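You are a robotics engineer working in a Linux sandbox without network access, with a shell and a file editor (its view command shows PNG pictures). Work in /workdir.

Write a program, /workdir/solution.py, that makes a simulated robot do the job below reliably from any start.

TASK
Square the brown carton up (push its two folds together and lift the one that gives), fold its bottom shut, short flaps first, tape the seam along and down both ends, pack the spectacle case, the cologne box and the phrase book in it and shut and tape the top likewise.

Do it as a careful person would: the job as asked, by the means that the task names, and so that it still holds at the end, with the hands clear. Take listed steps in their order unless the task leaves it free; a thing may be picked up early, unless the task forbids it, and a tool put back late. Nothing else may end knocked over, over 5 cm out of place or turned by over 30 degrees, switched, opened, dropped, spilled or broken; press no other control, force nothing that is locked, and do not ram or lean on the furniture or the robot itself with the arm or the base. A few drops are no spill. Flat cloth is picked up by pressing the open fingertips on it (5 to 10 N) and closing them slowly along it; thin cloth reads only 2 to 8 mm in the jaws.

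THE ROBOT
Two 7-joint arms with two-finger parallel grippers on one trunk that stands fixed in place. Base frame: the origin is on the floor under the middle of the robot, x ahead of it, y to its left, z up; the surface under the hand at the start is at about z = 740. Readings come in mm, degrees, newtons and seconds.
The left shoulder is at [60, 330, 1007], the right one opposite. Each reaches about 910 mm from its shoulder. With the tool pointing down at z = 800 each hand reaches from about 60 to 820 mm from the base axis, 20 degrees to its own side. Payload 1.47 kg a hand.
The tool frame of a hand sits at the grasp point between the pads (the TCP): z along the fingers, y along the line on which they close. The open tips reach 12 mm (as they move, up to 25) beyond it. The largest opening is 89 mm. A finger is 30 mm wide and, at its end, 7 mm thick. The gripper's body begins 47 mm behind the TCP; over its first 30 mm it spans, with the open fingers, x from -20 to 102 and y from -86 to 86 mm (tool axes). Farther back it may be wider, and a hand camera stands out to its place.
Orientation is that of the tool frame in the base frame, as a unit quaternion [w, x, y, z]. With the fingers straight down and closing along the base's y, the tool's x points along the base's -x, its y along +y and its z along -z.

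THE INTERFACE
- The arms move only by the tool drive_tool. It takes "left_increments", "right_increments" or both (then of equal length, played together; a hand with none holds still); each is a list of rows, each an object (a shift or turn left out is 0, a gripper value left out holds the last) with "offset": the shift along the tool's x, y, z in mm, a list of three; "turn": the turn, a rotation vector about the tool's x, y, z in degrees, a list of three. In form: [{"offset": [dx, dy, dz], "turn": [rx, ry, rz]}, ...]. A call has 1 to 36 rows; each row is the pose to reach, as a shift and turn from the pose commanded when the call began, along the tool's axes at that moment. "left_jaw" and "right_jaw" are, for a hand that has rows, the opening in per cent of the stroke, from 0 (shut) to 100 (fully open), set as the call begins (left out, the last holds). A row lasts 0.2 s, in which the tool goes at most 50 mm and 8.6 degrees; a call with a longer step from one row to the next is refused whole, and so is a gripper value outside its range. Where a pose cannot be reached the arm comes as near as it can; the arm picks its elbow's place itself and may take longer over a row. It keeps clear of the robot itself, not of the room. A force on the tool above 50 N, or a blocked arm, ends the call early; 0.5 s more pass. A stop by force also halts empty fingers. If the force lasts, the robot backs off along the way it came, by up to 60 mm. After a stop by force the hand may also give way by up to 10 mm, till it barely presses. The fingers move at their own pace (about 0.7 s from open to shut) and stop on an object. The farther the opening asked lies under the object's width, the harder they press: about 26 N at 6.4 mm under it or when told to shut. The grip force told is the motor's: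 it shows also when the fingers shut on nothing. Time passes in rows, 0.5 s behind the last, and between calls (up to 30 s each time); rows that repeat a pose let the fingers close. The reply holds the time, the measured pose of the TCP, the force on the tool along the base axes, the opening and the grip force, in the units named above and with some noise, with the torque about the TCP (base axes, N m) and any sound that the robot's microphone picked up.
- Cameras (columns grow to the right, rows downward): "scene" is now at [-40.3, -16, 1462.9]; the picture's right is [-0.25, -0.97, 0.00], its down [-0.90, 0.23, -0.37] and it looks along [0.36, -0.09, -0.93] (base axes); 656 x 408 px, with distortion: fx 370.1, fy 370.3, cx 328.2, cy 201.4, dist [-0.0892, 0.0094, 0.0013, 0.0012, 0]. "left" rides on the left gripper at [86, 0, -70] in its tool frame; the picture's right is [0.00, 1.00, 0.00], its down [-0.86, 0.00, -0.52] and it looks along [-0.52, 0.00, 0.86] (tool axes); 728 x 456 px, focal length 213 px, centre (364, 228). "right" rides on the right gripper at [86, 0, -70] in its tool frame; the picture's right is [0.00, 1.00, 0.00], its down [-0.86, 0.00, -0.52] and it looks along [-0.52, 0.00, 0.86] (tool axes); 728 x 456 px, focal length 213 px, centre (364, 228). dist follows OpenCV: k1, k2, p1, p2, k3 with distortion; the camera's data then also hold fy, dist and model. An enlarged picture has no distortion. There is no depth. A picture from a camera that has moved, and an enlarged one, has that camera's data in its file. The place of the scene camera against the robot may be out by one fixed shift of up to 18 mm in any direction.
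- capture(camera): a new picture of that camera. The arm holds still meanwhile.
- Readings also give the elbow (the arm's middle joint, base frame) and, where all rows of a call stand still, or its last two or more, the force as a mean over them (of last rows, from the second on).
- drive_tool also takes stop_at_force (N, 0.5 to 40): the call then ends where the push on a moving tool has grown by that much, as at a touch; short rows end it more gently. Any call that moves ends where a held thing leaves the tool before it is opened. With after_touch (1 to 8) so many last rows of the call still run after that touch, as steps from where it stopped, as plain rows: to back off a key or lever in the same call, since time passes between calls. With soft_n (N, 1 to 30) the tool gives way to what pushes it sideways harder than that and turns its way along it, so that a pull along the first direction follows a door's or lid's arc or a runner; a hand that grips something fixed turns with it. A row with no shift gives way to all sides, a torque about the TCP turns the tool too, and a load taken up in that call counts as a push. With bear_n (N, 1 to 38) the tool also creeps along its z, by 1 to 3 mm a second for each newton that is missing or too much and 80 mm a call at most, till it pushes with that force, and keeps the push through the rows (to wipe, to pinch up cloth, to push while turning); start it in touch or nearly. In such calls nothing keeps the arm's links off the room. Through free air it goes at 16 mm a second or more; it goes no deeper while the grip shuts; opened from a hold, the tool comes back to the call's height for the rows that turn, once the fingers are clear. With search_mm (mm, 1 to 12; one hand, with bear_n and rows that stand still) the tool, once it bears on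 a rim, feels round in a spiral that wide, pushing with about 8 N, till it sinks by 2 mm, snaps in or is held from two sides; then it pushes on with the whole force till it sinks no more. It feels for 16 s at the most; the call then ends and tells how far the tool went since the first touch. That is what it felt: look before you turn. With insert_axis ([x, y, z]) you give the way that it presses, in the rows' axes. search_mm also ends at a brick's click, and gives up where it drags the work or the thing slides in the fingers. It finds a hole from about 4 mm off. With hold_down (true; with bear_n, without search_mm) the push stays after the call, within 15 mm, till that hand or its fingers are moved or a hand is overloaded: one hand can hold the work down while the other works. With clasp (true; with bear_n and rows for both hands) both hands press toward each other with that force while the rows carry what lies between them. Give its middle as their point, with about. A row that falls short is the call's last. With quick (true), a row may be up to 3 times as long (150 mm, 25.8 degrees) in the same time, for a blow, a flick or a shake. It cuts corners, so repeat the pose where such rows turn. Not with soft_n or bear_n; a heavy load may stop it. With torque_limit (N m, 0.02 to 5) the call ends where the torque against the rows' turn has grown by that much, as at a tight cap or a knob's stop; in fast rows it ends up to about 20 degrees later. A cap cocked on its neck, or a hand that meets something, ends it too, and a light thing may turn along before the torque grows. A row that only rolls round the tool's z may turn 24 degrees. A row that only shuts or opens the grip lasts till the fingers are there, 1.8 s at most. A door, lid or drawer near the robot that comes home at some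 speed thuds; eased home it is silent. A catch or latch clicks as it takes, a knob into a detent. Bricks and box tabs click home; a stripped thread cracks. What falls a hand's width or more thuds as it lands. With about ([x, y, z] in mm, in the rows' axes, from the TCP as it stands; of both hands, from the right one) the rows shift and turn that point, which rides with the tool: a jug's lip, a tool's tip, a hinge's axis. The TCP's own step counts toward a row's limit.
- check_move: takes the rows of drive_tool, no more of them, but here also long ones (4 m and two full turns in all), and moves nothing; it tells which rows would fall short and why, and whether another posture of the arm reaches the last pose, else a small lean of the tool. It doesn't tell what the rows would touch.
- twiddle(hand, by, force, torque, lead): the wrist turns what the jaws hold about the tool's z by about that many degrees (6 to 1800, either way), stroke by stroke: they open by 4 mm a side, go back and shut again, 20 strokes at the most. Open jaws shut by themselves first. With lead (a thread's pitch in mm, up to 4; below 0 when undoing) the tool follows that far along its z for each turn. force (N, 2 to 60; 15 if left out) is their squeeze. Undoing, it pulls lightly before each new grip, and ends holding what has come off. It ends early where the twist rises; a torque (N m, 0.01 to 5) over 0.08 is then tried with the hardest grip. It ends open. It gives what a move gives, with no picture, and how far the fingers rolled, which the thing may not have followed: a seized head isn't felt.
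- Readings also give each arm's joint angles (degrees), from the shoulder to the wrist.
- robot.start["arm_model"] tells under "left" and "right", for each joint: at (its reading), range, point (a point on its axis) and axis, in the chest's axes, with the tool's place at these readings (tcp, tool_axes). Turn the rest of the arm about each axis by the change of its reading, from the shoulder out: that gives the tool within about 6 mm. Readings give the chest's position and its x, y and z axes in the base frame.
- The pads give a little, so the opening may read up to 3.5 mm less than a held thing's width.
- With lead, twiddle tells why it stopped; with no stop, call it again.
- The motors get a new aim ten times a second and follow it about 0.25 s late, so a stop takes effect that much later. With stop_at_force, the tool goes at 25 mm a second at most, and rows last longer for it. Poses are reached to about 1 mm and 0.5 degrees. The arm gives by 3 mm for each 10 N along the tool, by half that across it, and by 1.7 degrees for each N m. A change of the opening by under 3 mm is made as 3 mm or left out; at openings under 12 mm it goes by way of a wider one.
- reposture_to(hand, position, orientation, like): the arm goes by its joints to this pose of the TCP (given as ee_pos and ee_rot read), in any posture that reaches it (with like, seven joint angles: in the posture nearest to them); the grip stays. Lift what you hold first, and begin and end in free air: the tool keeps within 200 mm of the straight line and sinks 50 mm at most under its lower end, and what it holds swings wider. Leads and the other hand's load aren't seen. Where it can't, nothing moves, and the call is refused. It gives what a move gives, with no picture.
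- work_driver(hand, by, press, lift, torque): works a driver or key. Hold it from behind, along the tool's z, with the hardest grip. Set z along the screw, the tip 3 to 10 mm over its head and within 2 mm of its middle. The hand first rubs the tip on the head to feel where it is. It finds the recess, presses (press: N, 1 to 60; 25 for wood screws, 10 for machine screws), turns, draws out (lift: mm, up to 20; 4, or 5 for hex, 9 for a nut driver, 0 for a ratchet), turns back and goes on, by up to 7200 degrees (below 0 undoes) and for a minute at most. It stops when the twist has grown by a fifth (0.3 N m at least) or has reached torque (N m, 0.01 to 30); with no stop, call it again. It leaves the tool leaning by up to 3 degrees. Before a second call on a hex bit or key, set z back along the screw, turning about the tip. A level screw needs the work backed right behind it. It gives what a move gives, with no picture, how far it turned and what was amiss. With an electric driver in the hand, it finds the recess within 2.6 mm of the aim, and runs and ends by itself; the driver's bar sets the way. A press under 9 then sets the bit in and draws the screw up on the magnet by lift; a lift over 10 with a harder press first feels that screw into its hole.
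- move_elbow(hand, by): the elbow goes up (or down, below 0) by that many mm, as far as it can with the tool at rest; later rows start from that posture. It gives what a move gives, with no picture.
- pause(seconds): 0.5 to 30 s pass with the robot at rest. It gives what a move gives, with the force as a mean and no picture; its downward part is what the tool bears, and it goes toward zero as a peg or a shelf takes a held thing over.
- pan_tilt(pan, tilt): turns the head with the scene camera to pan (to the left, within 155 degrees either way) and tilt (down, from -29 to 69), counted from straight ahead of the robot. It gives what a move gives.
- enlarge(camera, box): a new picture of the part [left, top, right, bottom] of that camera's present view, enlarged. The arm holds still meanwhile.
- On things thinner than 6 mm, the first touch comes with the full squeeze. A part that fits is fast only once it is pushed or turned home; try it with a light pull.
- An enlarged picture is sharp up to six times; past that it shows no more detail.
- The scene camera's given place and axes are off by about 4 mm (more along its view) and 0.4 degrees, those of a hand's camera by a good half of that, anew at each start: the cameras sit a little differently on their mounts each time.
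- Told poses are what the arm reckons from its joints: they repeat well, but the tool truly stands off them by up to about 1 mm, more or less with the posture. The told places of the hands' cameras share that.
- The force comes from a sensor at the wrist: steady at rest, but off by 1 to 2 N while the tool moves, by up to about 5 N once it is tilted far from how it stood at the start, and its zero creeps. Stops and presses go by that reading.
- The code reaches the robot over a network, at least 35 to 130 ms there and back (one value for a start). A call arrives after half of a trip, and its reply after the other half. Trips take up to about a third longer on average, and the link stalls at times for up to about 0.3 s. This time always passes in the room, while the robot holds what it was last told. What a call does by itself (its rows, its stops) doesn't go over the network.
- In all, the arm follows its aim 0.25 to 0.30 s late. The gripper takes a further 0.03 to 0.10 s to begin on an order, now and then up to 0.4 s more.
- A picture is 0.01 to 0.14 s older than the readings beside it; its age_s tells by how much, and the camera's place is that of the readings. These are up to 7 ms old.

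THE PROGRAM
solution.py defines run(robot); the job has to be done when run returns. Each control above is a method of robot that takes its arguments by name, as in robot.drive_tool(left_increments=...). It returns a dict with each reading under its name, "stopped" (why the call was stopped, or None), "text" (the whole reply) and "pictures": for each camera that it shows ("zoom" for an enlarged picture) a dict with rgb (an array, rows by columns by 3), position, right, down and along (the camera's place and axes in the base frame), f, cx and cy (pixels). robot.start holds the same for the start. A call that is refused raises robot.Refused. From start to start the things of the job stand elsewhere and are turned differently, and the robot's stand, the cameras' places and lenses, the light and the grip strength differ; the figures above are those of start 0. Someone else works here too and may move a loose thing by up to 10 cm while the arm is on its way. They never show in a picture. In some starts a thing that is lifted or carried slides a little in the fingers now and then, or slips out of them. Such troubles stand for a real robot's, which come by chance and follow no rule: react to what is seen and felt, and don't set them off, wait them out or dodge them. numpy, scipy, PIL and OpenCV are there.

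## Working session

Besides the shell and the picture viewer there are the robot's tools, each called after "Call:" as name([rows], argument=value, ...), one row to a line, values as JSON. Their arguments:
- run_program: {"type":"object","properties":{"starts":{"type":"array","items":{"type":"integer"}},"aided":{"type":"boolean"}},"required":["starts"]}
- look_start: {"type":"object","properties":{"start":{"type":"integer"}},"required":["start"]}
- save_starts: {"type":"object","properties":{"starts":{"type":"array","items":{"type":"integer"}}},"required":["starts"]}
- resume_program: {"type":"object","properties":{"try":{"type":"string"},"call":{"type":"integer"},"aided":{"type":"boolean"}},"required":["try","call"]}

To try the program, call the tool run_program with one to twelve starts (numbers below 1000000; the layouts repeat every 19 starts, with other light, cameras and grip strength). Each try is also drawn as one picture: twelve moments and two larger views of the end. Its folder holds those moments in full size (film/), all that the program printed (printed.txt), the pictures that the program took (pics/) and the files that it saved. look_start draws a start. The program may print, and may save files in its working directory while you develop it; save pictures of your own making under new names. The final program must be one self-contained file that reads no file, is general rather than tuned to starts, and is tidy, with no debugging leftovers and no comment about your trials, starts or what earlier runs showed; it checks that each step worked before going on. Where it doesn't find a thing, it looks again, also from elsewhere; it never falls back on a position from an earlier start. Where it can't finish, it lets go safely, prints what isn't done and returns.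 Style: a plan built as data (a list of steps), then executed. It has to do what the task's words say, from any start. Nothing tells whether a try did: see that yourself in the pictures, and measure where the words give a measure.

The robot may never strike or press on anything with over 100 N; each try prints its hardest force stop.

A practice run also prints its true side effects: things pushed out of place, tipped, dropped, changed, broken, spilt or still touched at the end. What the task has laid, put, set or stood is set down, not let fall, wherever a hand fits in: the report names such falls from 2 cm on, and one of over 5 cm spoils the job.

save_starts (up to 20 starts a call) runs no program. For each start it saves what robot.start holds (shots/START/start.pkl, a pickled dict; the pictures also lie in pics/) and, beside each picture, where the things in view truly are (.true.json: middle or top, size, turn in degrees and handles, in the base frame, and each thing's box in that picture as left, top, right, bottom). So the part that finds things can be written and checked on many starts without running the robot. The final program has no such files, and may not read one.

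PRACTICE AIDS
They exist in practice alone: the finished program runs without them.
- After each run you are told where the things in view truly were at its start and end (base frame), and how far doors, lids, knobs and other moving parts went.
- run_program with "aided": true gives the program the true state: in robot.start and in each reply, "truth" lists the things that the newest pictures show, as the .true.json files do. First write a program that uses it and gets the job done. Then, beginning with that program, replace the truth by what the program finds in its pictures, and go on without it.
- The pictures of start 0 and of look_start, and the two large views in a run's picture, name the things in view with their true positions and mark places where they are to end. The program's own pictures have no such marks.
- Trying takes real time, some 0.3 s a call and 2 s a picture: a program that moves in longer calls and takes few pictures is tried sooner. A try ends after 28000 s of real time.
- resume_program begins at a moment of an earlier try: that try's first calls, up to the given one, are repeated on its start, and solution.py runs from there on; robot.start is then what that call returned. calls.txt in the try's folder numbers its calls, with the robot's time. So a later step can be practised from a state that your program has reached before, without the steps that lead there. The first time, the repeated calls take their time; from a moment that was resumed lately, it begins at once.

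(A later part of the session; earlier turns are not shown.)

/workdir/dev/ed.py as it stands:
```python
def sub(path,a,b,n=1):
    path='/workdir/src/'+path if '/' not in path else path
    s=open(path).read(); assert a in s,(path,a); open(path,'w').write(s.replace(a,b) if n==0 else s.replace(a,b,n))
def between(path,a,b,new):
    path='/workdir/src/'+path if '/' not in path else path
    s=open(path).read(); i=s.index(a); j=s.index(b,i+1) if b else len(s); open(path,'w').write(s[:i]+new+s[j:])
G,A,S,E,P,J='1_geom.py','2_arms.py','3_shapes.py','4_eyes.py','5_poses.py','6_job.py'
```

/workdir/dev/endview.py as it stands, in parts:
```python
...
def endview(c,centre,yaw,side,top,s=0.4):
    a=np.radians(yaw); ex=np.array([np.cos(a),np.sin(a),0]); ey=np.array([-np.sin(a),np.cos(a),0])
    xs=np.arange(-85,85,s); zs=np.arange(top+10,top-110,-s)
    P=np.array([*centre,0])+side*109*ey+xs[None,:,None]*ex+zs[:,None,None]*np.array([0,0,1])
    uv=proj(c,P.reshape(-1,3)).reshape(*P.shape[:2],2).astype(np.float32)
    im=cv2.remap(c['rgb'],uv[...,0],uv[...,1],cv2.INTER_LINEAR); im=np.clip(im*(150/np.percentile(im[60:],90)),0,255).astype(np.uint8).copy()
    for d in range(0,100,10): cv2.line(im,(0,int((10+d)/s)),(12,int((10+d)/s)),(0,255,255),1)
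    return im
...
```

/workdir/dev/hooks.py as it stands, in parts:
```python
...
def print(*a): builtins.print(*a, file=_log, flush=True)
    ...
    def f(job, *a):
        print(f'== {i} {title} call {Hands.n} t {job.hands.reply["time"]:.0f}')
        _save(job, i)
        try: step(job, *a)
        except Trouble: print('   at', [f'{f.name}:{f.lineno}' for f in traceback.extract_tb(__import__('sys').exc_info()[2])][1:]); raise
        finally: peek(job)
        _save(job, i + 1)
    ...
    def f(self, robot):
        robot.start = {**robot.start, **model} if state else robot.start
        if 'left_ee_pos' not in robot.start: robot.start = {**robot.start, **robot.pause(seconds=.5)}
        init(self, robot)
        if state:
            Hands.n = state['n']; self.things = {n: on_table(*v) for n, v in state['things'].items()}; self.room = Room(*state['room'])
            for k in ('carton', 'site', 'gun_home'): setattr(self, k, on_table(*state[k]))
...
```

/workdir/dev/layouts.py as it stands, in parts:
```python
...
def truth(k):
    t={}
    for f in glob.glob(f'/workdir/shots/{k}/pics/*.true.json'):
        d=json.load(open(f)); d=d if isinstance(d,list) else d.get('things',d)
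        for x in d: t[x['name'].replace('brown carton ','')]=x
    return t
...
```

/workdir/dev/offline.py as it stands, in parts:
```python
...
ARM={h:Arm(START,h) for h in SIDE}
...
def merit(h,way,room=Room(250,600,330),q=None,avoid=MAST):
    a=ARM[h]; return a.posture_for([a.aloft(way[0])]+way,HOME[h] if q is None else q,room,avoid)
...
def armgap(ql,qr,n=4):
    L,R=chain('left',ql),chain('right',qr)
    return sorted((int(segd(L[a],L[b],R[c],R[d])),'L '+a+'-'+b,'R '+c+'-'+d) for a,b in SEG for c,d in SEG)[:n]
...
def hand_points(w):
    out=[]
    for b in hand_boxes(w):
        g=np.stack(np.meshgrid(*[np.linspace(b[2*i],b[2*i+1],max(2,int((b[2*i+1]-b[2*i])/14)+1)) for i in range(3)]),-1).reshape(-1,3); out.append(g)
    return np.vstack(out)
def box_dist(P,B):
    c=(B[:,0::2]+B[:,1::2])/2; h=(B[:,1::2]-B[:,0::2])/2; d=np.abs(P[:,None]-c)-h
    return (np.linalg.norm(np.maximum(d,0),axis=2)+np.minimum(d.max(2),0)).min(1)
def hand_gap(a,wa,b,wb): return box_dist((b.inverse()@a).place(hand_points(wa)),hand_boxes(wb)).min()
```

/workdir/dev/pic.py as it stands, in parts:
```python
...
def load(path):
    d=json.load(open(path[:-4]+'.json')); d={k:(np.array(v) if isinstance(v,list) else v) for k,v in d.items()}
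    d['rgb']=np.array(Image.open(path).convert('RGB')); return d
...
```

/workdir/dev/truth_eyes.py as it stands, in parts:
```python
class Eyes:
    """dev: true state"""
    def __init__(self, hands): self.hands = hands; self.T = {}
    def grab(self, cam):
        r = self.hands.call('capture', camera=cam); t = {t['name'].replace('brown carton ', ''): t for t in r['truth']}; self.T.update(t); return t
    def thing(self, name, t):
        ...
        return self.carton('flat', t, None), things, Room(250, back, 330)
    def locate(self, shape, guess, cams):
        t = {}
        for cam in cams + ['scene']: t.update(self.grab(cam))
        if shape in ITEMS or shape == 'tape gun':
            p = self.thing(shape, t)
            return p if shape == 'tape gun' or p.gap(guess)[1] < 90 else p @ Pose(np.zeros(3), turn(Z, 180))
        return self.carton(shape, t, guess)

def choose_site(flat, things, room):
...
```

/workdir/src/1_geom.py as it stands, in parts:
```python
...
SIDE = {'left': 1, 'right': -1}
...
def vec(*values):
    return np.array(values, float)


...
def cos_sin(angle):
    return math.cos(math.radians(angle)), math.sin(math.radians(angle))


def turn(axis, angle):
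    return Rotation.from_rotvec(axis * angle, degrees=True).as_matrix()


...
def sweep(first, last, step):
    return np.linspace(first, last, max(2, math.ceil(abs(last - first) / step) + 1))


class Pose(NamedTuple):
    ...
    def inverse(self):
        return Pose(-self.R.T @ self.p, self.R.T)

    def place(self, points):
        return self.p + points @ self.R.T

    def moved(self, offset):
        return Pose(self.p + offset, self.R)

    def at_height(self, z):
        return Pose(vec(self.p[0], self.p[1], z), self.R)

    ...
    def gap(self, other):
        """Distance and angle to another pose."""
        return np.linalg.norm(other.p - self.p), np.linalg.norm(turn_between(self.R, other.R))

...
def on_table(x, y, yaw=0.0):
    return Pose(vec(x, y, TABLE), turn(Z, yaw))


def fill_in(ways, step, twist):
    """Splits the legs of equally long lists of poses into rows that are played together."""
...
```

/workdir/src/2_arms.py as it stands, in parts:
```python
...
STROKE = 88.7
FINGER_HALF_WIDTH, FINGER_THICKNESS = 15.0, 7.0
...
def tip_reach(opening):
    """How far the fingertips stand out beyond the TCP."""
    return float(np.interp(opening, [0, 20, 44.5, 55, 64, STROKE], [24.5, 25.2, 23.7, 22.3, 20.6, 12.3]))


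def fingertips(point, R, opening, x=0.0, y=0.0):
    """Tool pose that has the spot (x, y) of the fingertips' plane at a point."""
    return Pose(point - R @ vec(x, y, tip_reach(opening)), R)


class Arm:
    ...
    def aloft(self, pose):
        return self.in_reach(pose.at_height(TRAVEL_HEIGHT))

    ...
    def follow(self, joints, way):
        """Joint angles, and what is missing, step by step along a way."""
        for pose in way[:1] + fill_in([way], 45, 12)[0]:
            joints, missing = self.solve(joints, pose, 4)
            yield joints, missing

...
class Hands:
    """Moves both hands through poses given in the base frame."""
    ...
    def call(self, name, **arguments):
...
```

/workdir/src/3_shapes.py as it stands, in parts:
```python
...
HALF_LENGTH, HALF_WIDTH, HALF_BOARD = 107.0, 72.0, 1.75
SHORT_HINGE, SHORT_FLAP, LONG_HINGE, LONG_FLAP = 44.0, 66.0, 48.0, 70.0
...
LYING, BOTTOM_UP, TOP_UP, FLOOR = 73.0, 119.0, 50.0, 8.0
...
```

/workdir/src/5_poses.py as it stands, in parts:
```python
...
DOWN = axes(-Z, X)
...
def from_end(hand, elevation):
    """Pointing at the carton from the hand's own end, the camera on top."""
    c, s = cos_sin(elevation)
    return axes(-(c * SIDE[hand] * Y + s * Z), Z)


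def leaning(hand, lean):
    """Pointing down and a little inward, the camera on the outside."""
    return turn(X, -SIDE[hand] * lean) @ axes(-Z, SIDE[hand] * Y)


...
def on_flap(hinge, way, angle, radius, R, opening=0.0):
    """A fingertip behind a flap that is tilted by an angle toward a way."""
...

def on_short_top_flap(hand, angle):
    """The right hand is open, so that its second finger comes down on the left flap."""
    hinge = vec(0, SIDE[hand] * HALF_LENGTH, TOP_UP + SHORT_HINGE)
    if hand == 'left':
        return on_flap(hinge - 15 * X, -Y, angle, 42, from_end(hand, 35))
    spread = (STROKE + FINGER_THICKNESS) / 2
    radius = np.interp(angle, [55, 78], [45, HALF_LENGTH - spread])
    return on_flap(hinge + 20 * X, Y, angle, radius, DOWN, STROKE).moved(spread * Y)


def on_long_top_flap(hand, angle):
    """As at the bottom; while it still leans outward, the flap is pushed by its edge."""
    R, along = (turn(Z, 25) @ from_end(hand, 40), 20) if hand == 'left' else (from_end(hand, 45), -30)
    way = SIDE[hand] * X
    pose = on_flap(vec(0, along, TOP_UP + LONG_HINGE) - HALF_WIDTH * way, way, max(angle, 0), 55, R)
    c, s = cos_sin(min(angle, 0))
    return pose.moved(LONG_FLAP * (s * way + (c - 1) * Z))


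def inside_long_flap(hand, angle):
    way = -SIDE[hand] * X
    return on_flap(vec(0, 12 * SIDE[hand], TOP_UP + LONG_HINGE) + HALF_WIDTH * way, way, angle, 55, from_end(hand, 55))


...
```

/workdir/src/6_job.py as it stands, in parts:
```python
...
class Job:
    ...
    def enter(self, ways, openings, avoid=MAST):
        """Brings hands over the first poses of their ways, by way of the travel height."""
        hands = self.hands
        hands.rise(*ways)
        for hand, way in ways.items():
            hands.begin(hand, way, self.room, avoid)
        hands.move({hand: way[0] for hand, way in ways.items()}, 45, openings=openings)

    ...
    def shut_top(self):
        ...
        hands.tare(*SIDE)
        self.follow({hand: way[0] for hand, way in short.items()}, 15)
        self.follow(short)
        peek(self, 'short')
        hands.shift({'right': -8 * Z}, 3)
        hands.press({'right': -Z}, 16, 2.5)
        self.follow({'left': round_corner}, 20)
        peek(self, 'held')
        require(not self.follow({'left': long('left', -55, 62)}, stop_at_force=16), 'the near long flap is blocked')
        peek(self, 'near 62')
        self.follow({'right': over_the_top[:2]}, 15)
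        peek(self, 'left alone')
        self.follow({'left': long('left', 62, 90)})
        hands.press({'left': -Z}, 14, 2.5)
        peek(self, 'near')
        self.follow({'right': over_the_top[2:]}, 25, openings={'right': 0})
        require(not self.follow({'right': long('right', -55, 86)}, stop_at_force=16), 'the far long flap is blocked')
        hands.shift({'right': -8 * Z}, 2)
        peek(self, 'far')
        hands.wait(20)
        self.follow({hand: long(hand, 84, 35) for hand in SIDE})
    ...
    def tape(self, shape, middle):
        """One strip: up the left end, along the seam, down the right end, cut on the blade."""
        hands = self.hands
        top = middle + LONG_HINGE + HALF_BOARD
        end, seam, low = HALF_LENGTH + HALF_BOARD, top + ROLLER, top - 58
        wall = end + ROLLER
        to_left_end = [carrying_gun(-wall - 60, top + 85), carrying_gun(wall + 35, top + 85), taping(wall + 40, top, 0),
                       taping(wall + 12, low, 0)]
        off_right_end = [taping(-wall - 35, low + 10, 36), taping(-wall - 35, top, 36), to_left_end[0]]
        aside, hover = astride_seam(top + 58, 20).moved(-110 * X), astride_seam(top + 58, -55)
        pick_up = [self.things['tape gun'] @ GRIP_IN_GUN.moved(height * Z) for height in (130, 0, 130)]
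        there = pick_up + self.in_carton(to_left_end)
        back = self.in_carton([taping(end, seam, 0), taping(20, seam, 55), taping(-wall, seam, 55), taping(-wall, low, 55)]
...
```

```bash
cd /workdir/dev && python3 - <<'EOF'
from ed import *
between(P,"def on_short_top_flap","def inside_long_flap",'''def on_short_top_flap(hand, angle):
    """The right hand is open, so that its second finger comes down on the left flap."""
    hinge = vec(0, SIDE[hand] * HALF_LENGTH, TOP_UP + SHORT_HINGE)
    if hand == 'left':
        return on_flap(hinge - 10 * X, -Y, angle, 42, leaning(hand, 45))
    spread = (STROKE + FINGER_THICKNESS) / 2
    radius = np.interp(angle, [55, 78], [45, HALF_LENGTH - spread])
    return on_flap(hinge + 33 * X, Y, angle, radius, DOWN, STROKE).moved(spread * Y)


def on_long_top_flap(hand, angle):
    """As at the bottom; while it still leans outward, the flap is pushed by its edge."""
    R, along = (turn(Z, 45) @ leaning(hand, 40), 20) if hand == 'left' else (from_end(hand, 45), -30)
    way = SIDE[hand] * X
    pose = on_flap(vec(0, along, TOP_UP + LONG_HINGE) - HALF_WIDTH * way, way, max(angle, 0), 52, R)
    c, s = cos_sin(min(angle, 0))
    return pose.moved(LONG_FLAP * (s * way + (c - 1) * Z))


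''')
sub(J,"long('left', -55, 62)","long('left', -55, 56)")
sub(J,"long('left', 62, 90)","long('left', 56, 90)")
EOF
cat > /tmp/t.py <<'EOF'
exec(open('/workdir/dev/offline.py').read())
angles = {'left': [*sweep(-22, 55, 7), *np.linspace(60, 99, 7), *[99] * 7],
          'right': [*sweep(-22, 55, 7), *[55] * 7, *np.linspace(60, 94, 7)]}
short = {hand: [on_short_top_flap(hand, angle) for angle in angles[hand]] for hand in SIDE}
print('short gap',[int(hand_gap(a,0,b,88.7)) for a,b in zip(short['left'],short['right'])])
def long(hand, first, last): return [on_long_top_flap(hand, angle) for angle in sweep(first, last, 7)]
def carton_gap(pose,w,near,far):
    H=hand_points(w); P=pose.place(H[H[:,2]<tip_reach(w)-25]); out=[box_dist(P,np.array([[-74,74,-109,109,0,100.]])).min()]
    for s,a in((-1,near),(1,far)):
        F=Pose(vec(72*s,0,98),turn(Y,-s*a)).inverse().place(P); out.append(box_dist(F,np.array([[-2,2,-105,105,0,70.]])).min())
    return [int(v) for v in out]+[int(P[:,2].min())]
for h,w in(('left',0),('right',88.7)): print(h,[carton_gap(p,w,-40,-40) for p in short[h][::5]])
for h in SIDE: print(h,[carton_gap(on_long_top_flap(h,a),0,*((max(a,-43),-43) if h=='left' else (90,max(a,-43)))) for a in(-55,-43,-20,0,30,60,90)])
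print('long gap',[int(hand_gap(on_long_top_flap('left',90),0,on_long_top_flap('right',a),0)) for a in(-55,0,40,70,90)])
hold=short['right'][-1].moved(-12*Z)
print('hold gap',[int(hand_gap(p,0,hold,88.7)) for p in long('left',-55,56)])
wide = {hand: on_long_top_flap(hand, -55).moved(-20 * side * X) for hand, side in SIDE.items()}
round_corner = [short['left'][-1].moved(vec(0, 25, 45)), short['left'][-1].moved(vec(0, 100, 50)),
                wide['left'].moved(vec(0, 120, 20)), wide['left']]
over_the_top = [short['right'][-1].moved(vec(5, 0, 110)), short['right'][-1].moved(vec(40, -50, 110)),
                wide['right'].at_height(TOP_UP + 190), wide['right']]
print('round',[carton_gap(p,0,-43,-43) for p in fill_in([[short['left'][-1]]+round_corner],35,15)[0]])
print('over',[int(hand_gap(on_long_top_flap('left',56),0,p,88.7)) for p in fill_in([[hold]+over_the_top[:2]],20,15)[0]])
for C in(on_table(405,-260),on_table(370,-330),on_table(370,-150),on_table(405,-190),on_table(405,-300)):
    L=[C@p for p in [short['left'][0].moved(90*Z)]+short['left']+round_corner+long('left',-55,90)]; Rr=[C@p for p in [short['right'][0].moved(90*Z)]+short['right']+over_the_top+long('right',-55,90)]
    (ml,ql),(mr,qr)=merit('left',L),merit('right',Rr)
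    def at(h,q,way): return [j[0] for j,_ in ARM[h].follow(q[None],[ARM[h].aloft(way[0])]+way)][-1]
    n=len(short['left'])+1
    qh=at('right',qr,Rr[:n]); qe=at('left',ql,L)
    print(C.p,int(ml),int(mr),ql.astype(int),qr.astype(int),min(armgap(at('left',ql,L[:k]),qh,1)[0] for k in (n,n+2,n+3,n+4,n+12,n+20)),armgap(qe,at('right',qr,Rr),1))
EOF
python3 /tmp/t.py
```

```text
short gap [133, 124, 113, 103, 92, 82, 73, 64, 56, 47, 39, 33, 32, 32, 31, 29, 28, 26, 25, 20, 14, 8, 3, 1, 1, 1]
left [[65, 83, 95, 115], [52, 71, 84, 125], [31, 48, 61, 112], [19, 36, 50, 100], [8, 28, 42, 89], [8, 28, 42, 89]]
right [[59, 107, 56, 159], [65, 110, 59, 165], [53, 103, 51, 153], [48, 101, 47, 148], [44, 99, 42, 144], [17, 83, 17, 117]]
left [[81, 17, 208, 120], [81, 14, 204, 131], [73, 14, 190, 146], [64, 13, 171, 150], [57, 18, 141, 147], [41, 20, 114, 131], [19, 19, 93, 109]]
right [[45, 98, -1, 127], [52, 95, 1, 138], [56, 88, -1, 153], [57, 79, 2, 157], [57, 71, 3, 157], [44, 49, 12, 144], [18, 20, 18, 118]]
long gap [131, 97, 72, 49, 39]
hold gap [108, 103, 98, 91, 83, 75, 66, 58, 50, 42, 34, 27, 21, 17, 17, 18, 14]
round [[31, 48, 61, 111], [54, 68, 80, 134], [64, 82, 95, 136], [81, 96, 108, 137], [100, 111, 123, 139], [93, 87, 141, 139], [88, 65, 162, 139], [91, 49, 187, 140], [100, 50, 215, 140], [118, 64, 244, 140], [107, 44, 237, 135], [103, 39, 232, 130], [100, 36, 229, 125], [98, 33, 227, 120]]
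over [14, 15, 17, 17, 22, 29, 33, 46, 58, 70, 83]
[ 405. -260.  740.] 10 27 [-29 -20  60 112  63  63 100] [  7 -18  -6 108  -2  89   0] (87, 'L fl-tcp', 'R fl-tcp') [(93, 'L fl-tcp', 'R fl-tcp')]
[ 370. -330.  740.] 11 27 [  37   25   12   62 -152  -59  -49] [ 49 -35 -41 111 -22  96  10] (87, 'L fl-tcp', 'R fl-tcp') [(93, 'L fl-tcp', 'R fl-tcp')]
[ 370. -150.  740.] 3 25 [ -37    1   62   99 -136  -65  -79] [  4 -22   8 111   3  90  12] (87, 'L fl-tcp', 'R fl-tcp') [(93, 'L fl-tcp', 'R fl-tcp')]
[ 405. -190.  740.] 9 27 [ -5 -20  32 120  56  65  97] [  6 -17   1 107   0  89   8] (87, 'L fl-tcp', 'R fl-tcp') [(93, 'L fl-tcp', 'R fl-tcp')]
[ 405. -300.  740.] 17 27 [-25  -9  66 108  52  52 108] [  6 -17 -11 107  -3  89  -4] (87, 'L fl-tcp', 'R fl-tcp') [(93, 'L fl-tcp', 'R fl-tcp')]
```

```bash
cd /workdir/dev && cat > /tmp/t2.py <<'EOF'
exec(open('/tmp/t.py').read().split("for C in")[0].replace('print(','(lambda *a:0)('))
for el in(50,55,60):
    R=from_end('right',el)
    def far(angle):
        pose = on_flap(vec(0, -30, TOP_UP + LONG_HINGE) + HALF_WIDTH * X, -X, max(angle, 0), 52, R); c, s = cos_sin(min(angle, 0))
        return pose.moved(LONG_FLAP * (-s * X + (c - 1) * Z))
    print(el,[carton_gap(far(a),0,90,max(a,-43))[2] for a in(-55,-43,-20,0,30,60,90)],[int(hand_gap(on_long_top_flap('left',90),0,far(a),0)) for a in(40,70,90)])
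for az,el,roll in[(0,35,0),(20,35,0),(20,35,180),(20,45,180),(35,45,180),(35,35,180),(20,40,90),(20,40,-90)]:
    R=turn(Z,az)@from_end('left',el)@turn(Z,roll)
    sh=[on_flap(vec(-15,HALF_LENGTH,TOP_UP+SHORT_HINGE),-Y,a,42,R) for a in angles['left']]
    rc=[sh[-1].moved(vec(0, 25, 45)), sh[-1].moved(vec(0, 100, 50)), wide['left'].moved(vec(0, 120, 20)), wide['left']]
    out=[int(merit('left',[C@p for p in [sh[0].moved(90*Z)]+sh[::4]+rc+long('left',-55,90)[::3]])[0]) for C in(on_table(405,-260),on_table(370,-330),on_table(370,-150),on_table(405,-190))]
    print(az,el,roll,int(min(hand_gap(a,0,b,88.7) for a,b in zip(sh,short['right']))),np.min([carton_gap(p,0,-40,-40) for p in sh[::4]],0),out)
EOF
python3 /tmp/t2.py
```

```text
50 [1, 0, 0, 2, 4, 13, 19] [70, 48, 39]
55 [3, -1, 0, 2, 5, 15, 21] [69, 46, 38]
60 [0, 0, 0, 2, 6, 16, 22] [67, 45, 37]
0 35 0 6 [  5  23  42 105] [23, 24, 9, 17]
20 35 0 13 [  5   2  67 105] [8, 5, 9, 14]
20 35 180 13 [ 5  2 67 67] [16, 9, 1, 4]
20 45 180 6 [ 9  9 68 89] [5, 7, -2, 9]
35 45 180 14 [ 9 -1 82 89] [9, 8, 4, 10]
35 35 180 22 [ 5 -1 83 67] [17, 13, 5, 13]
20 40 90 11 [-1  4 78 93] [5, -12, 5, 0]
20 40 -90 11 [-1 17 69 93] [-2, 11, -1, 6]
```

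```bash
cd /workdir/dev && python3 - <<'EOF'
from ed import *
sub(P,"on_flap(hinge - 10 * X, -Y, angle, 42, leaning(hand, 45))","on_flap(hinge - 15 * X, -Y, angle, 42, from_end(hand, 35))")
sub(J,"short['left'][-1].moved(vec(0, 100, 50)),","short['left'][-1].moved(vec(0, 100, 70)),")
sub(J,"wide['left'].moved(vec(0, 120, 20)), wide['left']]","wide['left'].moved(vec(0, 120, 50)), wide['left']]")
EOF
sed -i 's/vec(0, 100, 50)/vec(0, 100, 70)/; s/vec(0, 120, 20)/vec(0, 120, 50)/' /tmp/t.py; python3 /tmp/t.py | tail -8; cd ..; dev/build truth from=40:12
```

```text
hold gap [108, 103, 98, 91, 83, 75, 66, 58, 50, 42, 34, 27, 21, 17, 17, 18, 14]
round [[27, 43, 61, 127], [50, 62, 80, 150], [67, 80, 99, 158], [89, 99, 117, 166], [112, 120, 136, 175], [111, 109, 142, 174], [110, 98, 149, 174], [109, 88, 157, 174], [108, 81, 167, 176], [108, 72, 178, 178], [108, 65, 191, 181], [111, 64, 205, 180], [115, 64, 216, 179], [121, 66, 227, 178], [128, 72, 240, 178], [137, 79, 254, 170], [122, 57, 246, 158], [112, 46, 238, 145], [105, 40, 231, 133], [98, 33, 227, 120]]
over [14, 15, 17, 17, 22, 29, 33, 46, 58, 70, 83]
[ 405. -260.  740.] 24 27 [ 52 -12 -10 121  57  43 -81] [  7 -18  -6 108  -2  89   0] (87, 'L fl-tcp', 'R fl-tcp') [(93, 'L fl-tcp', 'R fl-tcp')]
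[ 370. -330.  740.] 24 27 [ 55  -6  -2 117  57  35 -75] [ 49 -35 -41 111 -22  96  10] (87, 'L fl-tcp', 'R fl-tcp') [(93, 'L fl-tcp', 'R fl-tcp')]
[ 370. -150.  740.] 8 25 [  -9   -2   26  111 -119  -66   82] [  4 -22   8 111   3  90  12] (87, 'L fl-tcp', 'R fl-tcp') [(93, 'L fl-tcp', 'R fl-tcp')]
[ 405. -190.  740.] 16 27 [107 -46 -57 132  -3  32 -44] [  6 -17   1 107   0  89   8] (87, 'L fl-tcp', 'R fl-tcp') [(93, 'L fl-tcp', 'R fl-tcp')]
[ 405. -300.  740.] 24 27 [ 50  -6  -3 116  58  41 -80] [  6 -17 -11 107  -3  89  -4] (87, 'L fl-tcp', 'R fl-tcp') [(93, 'L fl-tcp', 'R fl-tcp')]
resume 040_start0 310
```

Call:
resume_program(try="040_start0", call=310, aided=true)

```text
start 0: the program ran to its end; ended at 737 s after 116 calls; force stops 0; side effects: none; picture: runs/041_start0/film.png
truly, at the start (base frame, mm): brown carton middle [457.0, -149.0, 742.0], turned -78.0 degrees; spectacle case middle [381.0, 153.0, 757.0], turned 11.0 degrees; brown carton inside top [416.0, -158.0, 813.0], turned -78.0 degrees; cologne box middle [289.0, 31.0, 758.0], turned 62.0 degrees; phrase book middle [539.0, 101.0, 753.0], turned 25.0 degrees; brown carton back bottom flap middle [403.0, -303.0, 751.0], turned to 0.0 degrees (shut 90.0, open 0.0); brown carton back wall middle [485.0, -286.0, 751.0], turned to 178.0 degrees (shut 90.0, open 0.0); brown carton back top flap middle [568.0, -269.0, 751.0], turned to 0.0 degrees (shut 90.0, open 0.0); brown carton front bottom flap middle [375.0, -166.0, 742.0], turned to 0.0 degrees (shut 90.0, open 0.0); brown carton left bottom flap middle [372.0, -131.0, 748.0], turned to 0.0 degrees (shut 90.0, open 0.0); brown carton left wall middle [450.0, -115.0, 748.0], turned to 2.0 degrees (shut 90.0,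 open 0.0); brown carton front top flap middle [539.0, -132.0, 742.0], turned to 0.0 degrees (shut 90.0, open 0.0); red tape gun middle [462.0, -555.0, 769.0], turned -14.0 degrees; brown carton left top flap middle [528.0, -99.0, 748.0], turned to 0.0 degrees (shut 90.0, open 0.0); carton leaflet middle [762.0, -163.0, 873.0], turned -89.0 degrees
truly, at the end (base frame, mm): brown carton middle [491.0, -258.0, 790.0], turned -88.0 degrees; brown carton right top flap middle [421.0, -335.0, 834.0], turned to 90.0 degrees (shut 90.0, open 0.0); brown carton right wall middle [424.0, -371.0, 790.0], turned to 87.3 degrees (shut 90.0, open 0.0); brown carton back top flap middle [383.0, -269.0, 838.0], turned to 90.3 degrees (shut 90.0, open 0.0); red tape gun middle [462.0, -555.0, 769.0], turned -14.0 degrees
truly, parts that move: brown carton back bottom flap turns from 90 (shut) to 0 (open) degrees: 0 at the start, 0 to 90.5 on the way, 90.1 at the end; brown carton back wall turns from 90 (shut) to 0 (open) degrees: 178 at the start, 92.7 to 178 on the way, 92.7 at the end; brown carton back top flap turns from 90 (shut) to 0 (open) degrees: 0 at the start, -86.3 to 90.3 on the way, 90.3 at the end; brown carton front bottom flap turns from 90 (shut) to 0 (open) degrees: 0 at the start, 0 to 90.5 on the way, 90.1 at the end; brown carton left bottom flap turns from 90 (shut) to 0 (open) degrees: 0 at the start, 0 to 95.7 on the way, 89.8 at the end; brown carton left wall turns from 90 (shut) to 0 (open) degrees: 2 at the start, 2 to 87.3 on the way, 87.3 at the end; brown carton front top flap turns from 90 (shut) to 0 (open) degrees: 0 at the start, -86.8 to 90.3 on the way, 90.3 at the end; brown carton left top flap turns from 90 (shut) to 0 (open) degrees: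 0 at the start, 0 to 102.7 on the way, 90 at the end
```

```bash
cd /workdir && dev/r 4 400 scene
```

```text
23:41:50
runs/041_start0
== 12 fold the top shut call 310 t 524
   312 l q [ 69 -14 -23 123  51  37 -76] merit 24
   313 r q [-15 -17  11 107   3  89  -7] merit 28
   peek short wall 87 87 B 90 90 90 90 T 93 92 -42 -43 [484, -253, 790] -87 90 FL [0.1 1.7 4.3] FR [ 1.2 -1.3  3.1]
   peek held wall 87 87 B 89 89 90 90 T 102 107 -42 -43 [484, -253, 790] -87 90 FL [ 0.2 -0.8 -0.2] FR [-2.3  2.9 14.6]
   peek near 62 wall 87 87 B 89 89 90 90 T 102 107 -42 46 [484, -253, 790] -87 90 FL [-4.9  0.1  2.6] FR [-1.4  2.5 14.1]
   peek left alone wall 87 87 B 89 89 90 90 T 83 88 -42 44 [487, -254, 790] -87 90 FL [-2.7 -0.2  3.8] FR [ 0.3 -0.1  0.3]
   peek near wall 87 87 B 89 89 90 90 T 90 90 -42 90 [490, -255, 790] -87 90 FL [-2.9  3.1 13.7] FR [0.1 0.1 0.3]
   peek far wall 87 87 B 89 89 90 90 T 90 90 90 90 [490, -255, 790] -87 90 FL [-2.6  2.4 13.3] FR [0.5 1.5 7.9]
   peek  wall 87 87 B 89 89 90 90 T 88 88 52 52 [490, -255, 790] -87 90
== 13 tape the top call 349 t 614
   351 r q [-26 -43 -11 144  14  36 -31] merit -3
   353 l q [ 38  29  65  85  95 -60 -99] merit 22
   384 >> heard: snap, rip, rip
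   peek ('wall 1', 'rrsrr') wall 87 87 B ? ? ? ? T 89 89 90 90 [491, -257, 790] -88 90 FL [ 0.5 -1.  14.6] FR [-0.7  6.4 -0.2]
   peek ('up', 6) wall 87 87 B ? ? ? ? T 89 89 90 90 [491, -258, 790] -88 90 FL [ 0.6 -1.1 14.6] FR [-0.5  3.2  3.3]
   peek ('in', 6) wall 87 87 B ? ? ? ? T 90 90 90 90 [491, -258, 790] -88 90 FL [ 0.6 -1.  14.5] FR [0.2 0.1 8.4]
   peek ('pressed', 6) wall 87 87 B ? ? ? ? T 90 90 90 90 [491, -258, 790] -88 90 FL [ 0.6 -1.  14.5] FR [0.2 0.1 8.4]
   peek ('corner', 7) wall 87 87 B ? ? ? ? T 90 90 90 90 [491, -258, 790] -88 90 FL [ 0.4 -1.1 14.5] FR [0.  1.  7.2]
sunk 0.34163912536564567
   393 >> stopped in row 4 (left hand): the held thing left the tool; the commanded pose is now the measured one
   396 >> heard: rip, rip, rip, rip, rip, rip
   peek ('seam', 'rrsrrrrrrrrrrr') wall 87 87 B ? ? ? ? T 90 90 90 90 [491, -258, 790] -88 90 FL [-0.1 -0.3  0.2] FR [0.5 1.1 8. ]
   peek ('corner 2', 'rrsrrrrrrrrrrrr') wall 87 87 B ? ? ? ? T 90 90 90 90 [491, -258, 790] -88 90 FL [-3.9  4.2 14. ] FR [ 0.4 -0.3  0.6]
   409 >> heard: rip, snap, rip
   peek ('wall 2', 'rrsrrrrrrrrrrrrrrsr') wall 87 87 B ? ? ? ? T 90 90 90 90 [491, -258, 790] -88 90 FL [-3.8  4.2 14.1] FR [ 1.1 -6.7  1.4]
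   peek ('cut', 'rrsrrrrrrrrrrrrrrsrs') wall 87 87 B ? ? ? ? T 90 90 90 90 [491, -258, 790] -88 90 FL [-3.4  4.  13.8] FR [ 1.4 -9.3  4.6]
   peek  wall 87 87 B ? ? ? ? T 90 90 90 90 [491, -258, 790] -88 90
== 14 take the hands clear call 420 t 727
   422 l q [-82 -41  18 122  11  97 -66] merit 19
   424 r q [-56 -38   3 123   2  95 -53] merit 28
   peek  wall ? 87 B ? ? ? ? T ? 90 ? 90 [491, -258, 790] -88 90
```

View /workdir/runs/041_start0/film.png

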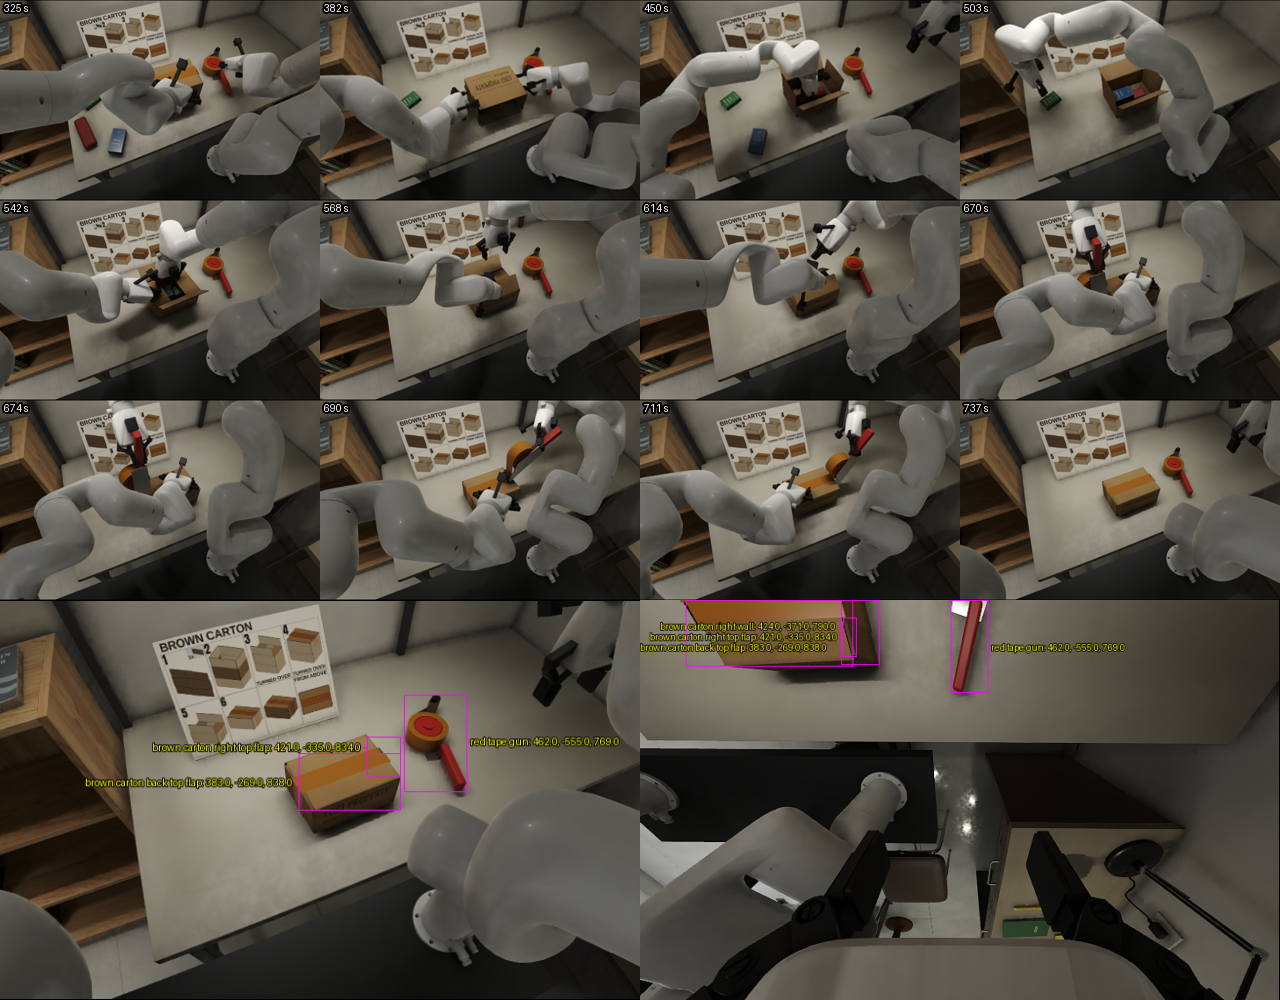

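```bash
cd /workdir
cat dev/endview.py; ls dev; cat runs/041_start0/state14.json | cut -c1-20; grep -l "endview\|ends" dev/*.py /tmp/*.py 2>/dev/null
```

```text
import sys; sys.path.insert(0,'/workdir/dev')
from pic import *
def endview(c,centre,yaw,side,top,s=0.4):
    a=np.radians(yaw); ex=np.array([np.cos(a),np.sin(a),0]); ey=np.array([-np.sin(a),np.cos(a),0])
    xs=np.arange(-85,85,s); zs=np.arange(top+10,top-110,-s)
    P=np.array([*centre,0])+side*109*ey+xs[None,:,None]*ex+zs[:,None,None]*np.array([0,0,1])
    uv=proj(c,P.reshape(-1,3)).reshape(*P.shape[:2],2).astype(np.float32)
    im=cv2.remap(c['rgb'],uv[...,0],uv[...,1],cv2.INTER_LINEAR); im=np.clip(im*(150/np.percentile(im[60:],90)),0,255).astype(np.uint8).copy()
    for d in range(0,100,10): cv2.line(im,(0,int((10+d)/s)),(12,int((10+d)/s)),(0,255,255),1)
    return im
if __name__=='__main__':
    import glob
    L=load(glob.glob('/workdir/runs/039*/pics/245_left.png')[0]); R=load(glob.glob('/workdir/runs/039*/pics/246_right.png')[0])
    Image.fromarray(np.hstack([endview(L,(406.5,-262.5),-2,1,909),endview(R,(406.5,-262.5),-2,-1,909)])).save('/tmp/s.png')
aik.py
base.py
build
devbase.py
e1.py
e10.py
e11.py
e12.py
e13.py
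e14.py
e15.py
e16.py
e2.py
e3.py
e4.py
e5.py
e6.py
e7.py
e8.py
e9.py
ed.py
endview.py
gunlib.py
hooks.py
kin.py
layouts.py
offline.py
pic.py
r
sq_exp.py
topview.py
truth_eyes.py
{"n": 420, "things":
dev/endview.py
```

```bash
cd /workdir && cat > dev/x_ends.py <<'EOF'
def _ends(job):
    hov = {h: fingertips(vec(0, 215 * s, 130), leaning(h, 5), STROKE) for h, s in SIDE.items()}
    job.enter({h: [job.carton @ p] for h, p in hov.items()}, dict.fromkeys(SIDE, STROKE))
    for h in SIDE: job.hands.call('capture', camera=h); print('end pic', h, Hands.n)
PLAN = PLAN + [('look at ends', _ends)]
EOF
dev/build truth from=41:14 to=14 extra=dev/x_ends.py
```

```text
resume 041_start0 420
```

Call:
resume_program(try="041_start0", call=420, aided=true)

```text
start 0: the program ran to its end; ended at 739 s after 6 calls; force stops 0; side effects: none; picture: runs/042_start0/film.png
truly, at the start (base frame, mm): brown carton middle [457.0, -149.0, 742.0], turned -78.0 degrees; spectacle case middle [381.0, 153.0, 757.0], turned 11.0 degrees; brown carton inside top [416.0, -158.0, 813.0], turned -78.0 degrees; cologne box middle [289.0, 31.0, 758.0], turned 62.0 degrees; phrase book middle [539.0, 101.0, 753.0], turned 25.0 degrees; brown carton back bottom flap middle [403.0, -303.0, 751.0], turned to 0.0 degrees (shut 90.0, open 0.0); brown carton back wall middle [485.0, -286.0, 751.0], turned to 178.0 degrees (shut 90.0, open 0.0); brown carton back top flap middle [568.0, -269.0, 751.0], turned to 0.0 degrees (shut 90.0, open 0.0); brown carton front bottom flap middle [375.0, -166.0, 742.0], turned to 0.0 degrees (shut 90.0, open 0.0); brown carton left bottom flap middle [372.0, -131.0, 748.0], turned to 0.0 degrees (shut 90.0, open 0.0); brown carton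 left wall middle [450.0, -115.0, 748.0], turned to 2.0 degrees (shut 90.0, open 0.0); brown carton front top flap middle [539.0, -132.0, 742.0], turned to 0.0 degrees (shut 90.0, open 0.0); red tape gun middle [462.0, -555.0, 769.0], turned -14.0 degrees; brown carton left top flap middle [528.0, -99.0, 748.0], turned to 0.0 degrees (shut 90.0, open 0.0); carton leaflet middle [762.0, -163.0, 873.0], turned -89.0 degrees
truly, at the end (base frame, mm): brown carton middle [491.0, -258.0, 790.0], turned -88.0 degrees; brown carton right wall middle [424.0, -371.0, 790.0], turned to 87.3 degrees (shut 90.0, open 0.0); brown carton left wall middle [415.0, -157.0, 790.0], turned to 87.3 degrees (shut 90.0, open 0.0); brown carton right top flap middle [421.0, -335.0, 834.0], turned to 90.0 degrees (shut 90.0, open 0.0); red tape gun middle [462.0, -555.0, 769.0], turned -14.0 degrees; brown carton left top flap middle [418.0, -193.0, 834.0], turned to 90.0 degrees (shut 90.0, open 0.0); brown carton back top flap middle [383.0, -269.0, 838.0], turned to 90.3 degrees (shut 90.0, open 0.0); brown carton front top flap middle [455.0, -259.0, 838.0], turned to 90.3 degrees (shut 90.0, open 0.0); brown carton back wall middle [348.0, -270.0, 790.0], turned to 92.7 degrees (shut 90.0, open 0.0); carton leaflet middle [762.0, -163.0, 873.0], turned -89.0 degrees
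truly, parts that move: brown carton back bottom flap turns from 90 (shut) to 0 (open) degrees: 0 at the start, 0 to 90.3 on the way, 90 at the end; brown carton back wall turns from 90 (shut) to 0 (open) degrees: 178 at the start, 92.7 to 178 on the way, 92.7 at the end; brown carton back top flap turns from 90 (shut) to 0 (open) degrees: 0 at the start, -43.1 to 90.3 on the way, 90.3 at the end; brown carton front bottom flap turns from 90 (shut) to 0 (open) degrees: 0 at the start, 0 to 90.3 on the way, 90 at the end; brown carton left bottom flap turns from 90 (shut) to 0 (open) degrees: 0 at the start, 0 to 90 on the way, 89.7 at the end; brown carton left wall turns from 90 (shut) to 0 (open) degrees: 2 at the start, 2 to 87.3 on the way, 87.3 at the end; brown carton front top flap turns from 90 (shut) to 0 (open) degrees: 0 at the start, -42.8 to 90.3 on the way, 90.3 at the end; brown carton left top flap turns from 90 (shut) to 0 (open) degrees: 0 at the start, 0 to 102.7 on the way, 90 at the end
```

```bash
cd /workdir && dev/r; cat > dev/ends.py <<'EOF'
import sys,glob,json; sys.path.insert(0,'/workdir/dev')
from endview import *
d=sorted(glob.glob('/workdir/runs/*'))[-1] if len(sys.argv)<2 else glob.glob(f'/workdir/runs/{int(sys.argv[1]):03d}_*')[0]
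t={x['name'].replace('brown carton ',''):x for l in open(d+'/truth.jsonl') for x in json.loads(l)['truth']}
c=(np.array(t['left wall']['centre'])+t['right wall']['centre'])/2; yaw=t['brown carton']['yaw']+90
L=load(sorted(glob.glob(d+'/pics/*_left.png'))[-1]); R=load(sorted(glob.glob(d+'/pics/*_right.png'))[-1])
a=np.hstack([endview(L,c[:2],yaw,1,c[2]+50),endview(R,c[:2],yaw,-1,c[2]+50)]); b=cv2.resize(np.hstack([L['rgb'],R['rgb']]),(a.shape[1],a.shape[1]*456//1456))
Image.fromarray(np.vstack([a,b])).save('/tmp/s.png')
EOF
python3 dev/ends.py
```

```text
23:53:10
runs/042_start0
   422 l q [ 60   5 -15  85   4  86 137] merit 19
   423 r q [-53 -14  24 102  10  92  57] merit 25
end pic left 425
end pic right 426
```

View /tmp/s.png

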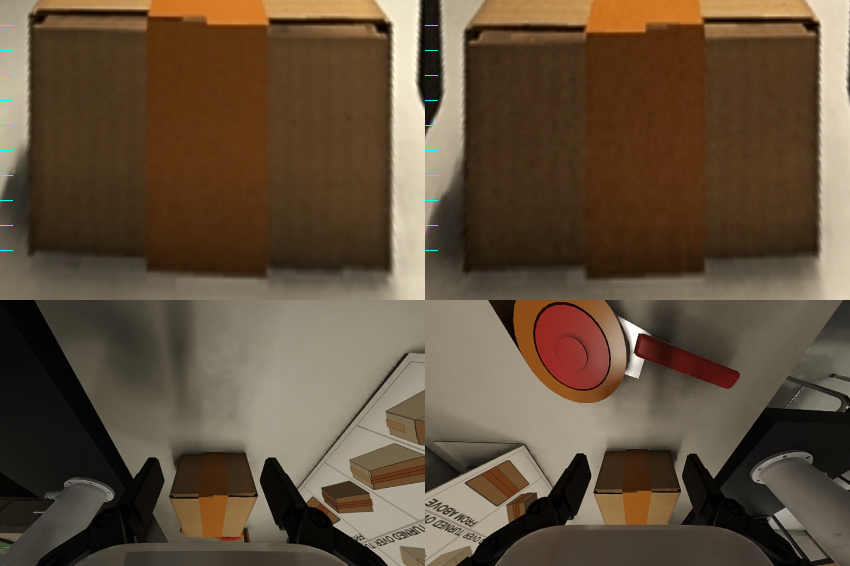

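```bash
cd /workdir/dev && python3 - <<'EOF'
from ed import *
sub(J,"top - 58","top - 46")
T='/workdir/dev/truth_eyes.py'
sub(T,"""        r = self.hands.call('capture', camera=cam); t =""","""        r = self.hands.call('capture', camera=cam); self.shots.append([cam, Hands.n]); t =""")
sub(T,"self.hands = hands; self.T = {}","self.hands = hands; self.T = {}; self.shots = []; self.f = open('looks.jsonl', 'w')")
sub(T,"    def locate(self, shape, guess, cams):\n","""    def locate(self, shape, guess, cams):
        self.shots = []; p = self._locate(shape, guess, cams)
        self.f.write(json.dumps({'shape': shape, 'guess': [*guess.p[:2], guess.yaw], 'true': [*p.p[:2], p.yaw], 'shots': self.shots, 'holding': list(self.hands.holding), 'reply': {k: v for k, v in self.hands.reply.items() if k.endswith(('angles', 'width', 'ee_pos', 'ee_rot'))}}) + '\\n'); self.f.flush()
        if p.gap(guess)[0] > 12: print('   MOVED', shape, (p.p - guess.p), round(p.yaw - guess.yaw))
        return p
    def _locate(self, shape, guess, cams):
""")
EOF
cat > /workdir/dev/m <<'EOF'
#!/usr/bin/env python3
"""m FIRST [LAST] : short summary of runs"""
import sys,glob,re
a=int(sys.argv[1]); b=int(sys.argv[2]) if len(sys.argv)>2 else 9999
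for d in sorted(glob.glob('/workdir/runs/*'),key=lambda d:int(d.split('/')[-1].split('_')[0])):
    n=int(d.split('/')[-1].split('_')[0])
    if not a<=n<=b: continue
    try: L=open(d+'/log.txt').read().split('\n')
    except FileNotFoundError: print(d,'no log'); continue
    print('#####',d.split('/')[-1]); step=''
    for l in L:
        if l.startswith('=='): step=l.split()[1]; continue
        m=re.search(r'merit (-?\w+)',l)
        if m:
            if float(m[1])<0: print(f' [{step}]',l.strip()[:120])
        elif l.strip().startswith('peek'):
            if "'cut'" in l: print(f' [{step}]',l.strip()[:40])
        elif 'held thing left' in l and 'left hand' in l or 'heard: rip' in l or l.startswith(('width','sunk','Not done')): pass
        elif l.strip(): print(f' [{step}]',l.strip()[:170])
    print('  last:',[l for l in L if 'peek' in l][-1].strip()[:100] if any('peek' in l for l in L) else '', '| step',step)
EOF
chmod +x /workdir/dev/m; cd /workdir; dev/build truth
```

```text
(no output)
```

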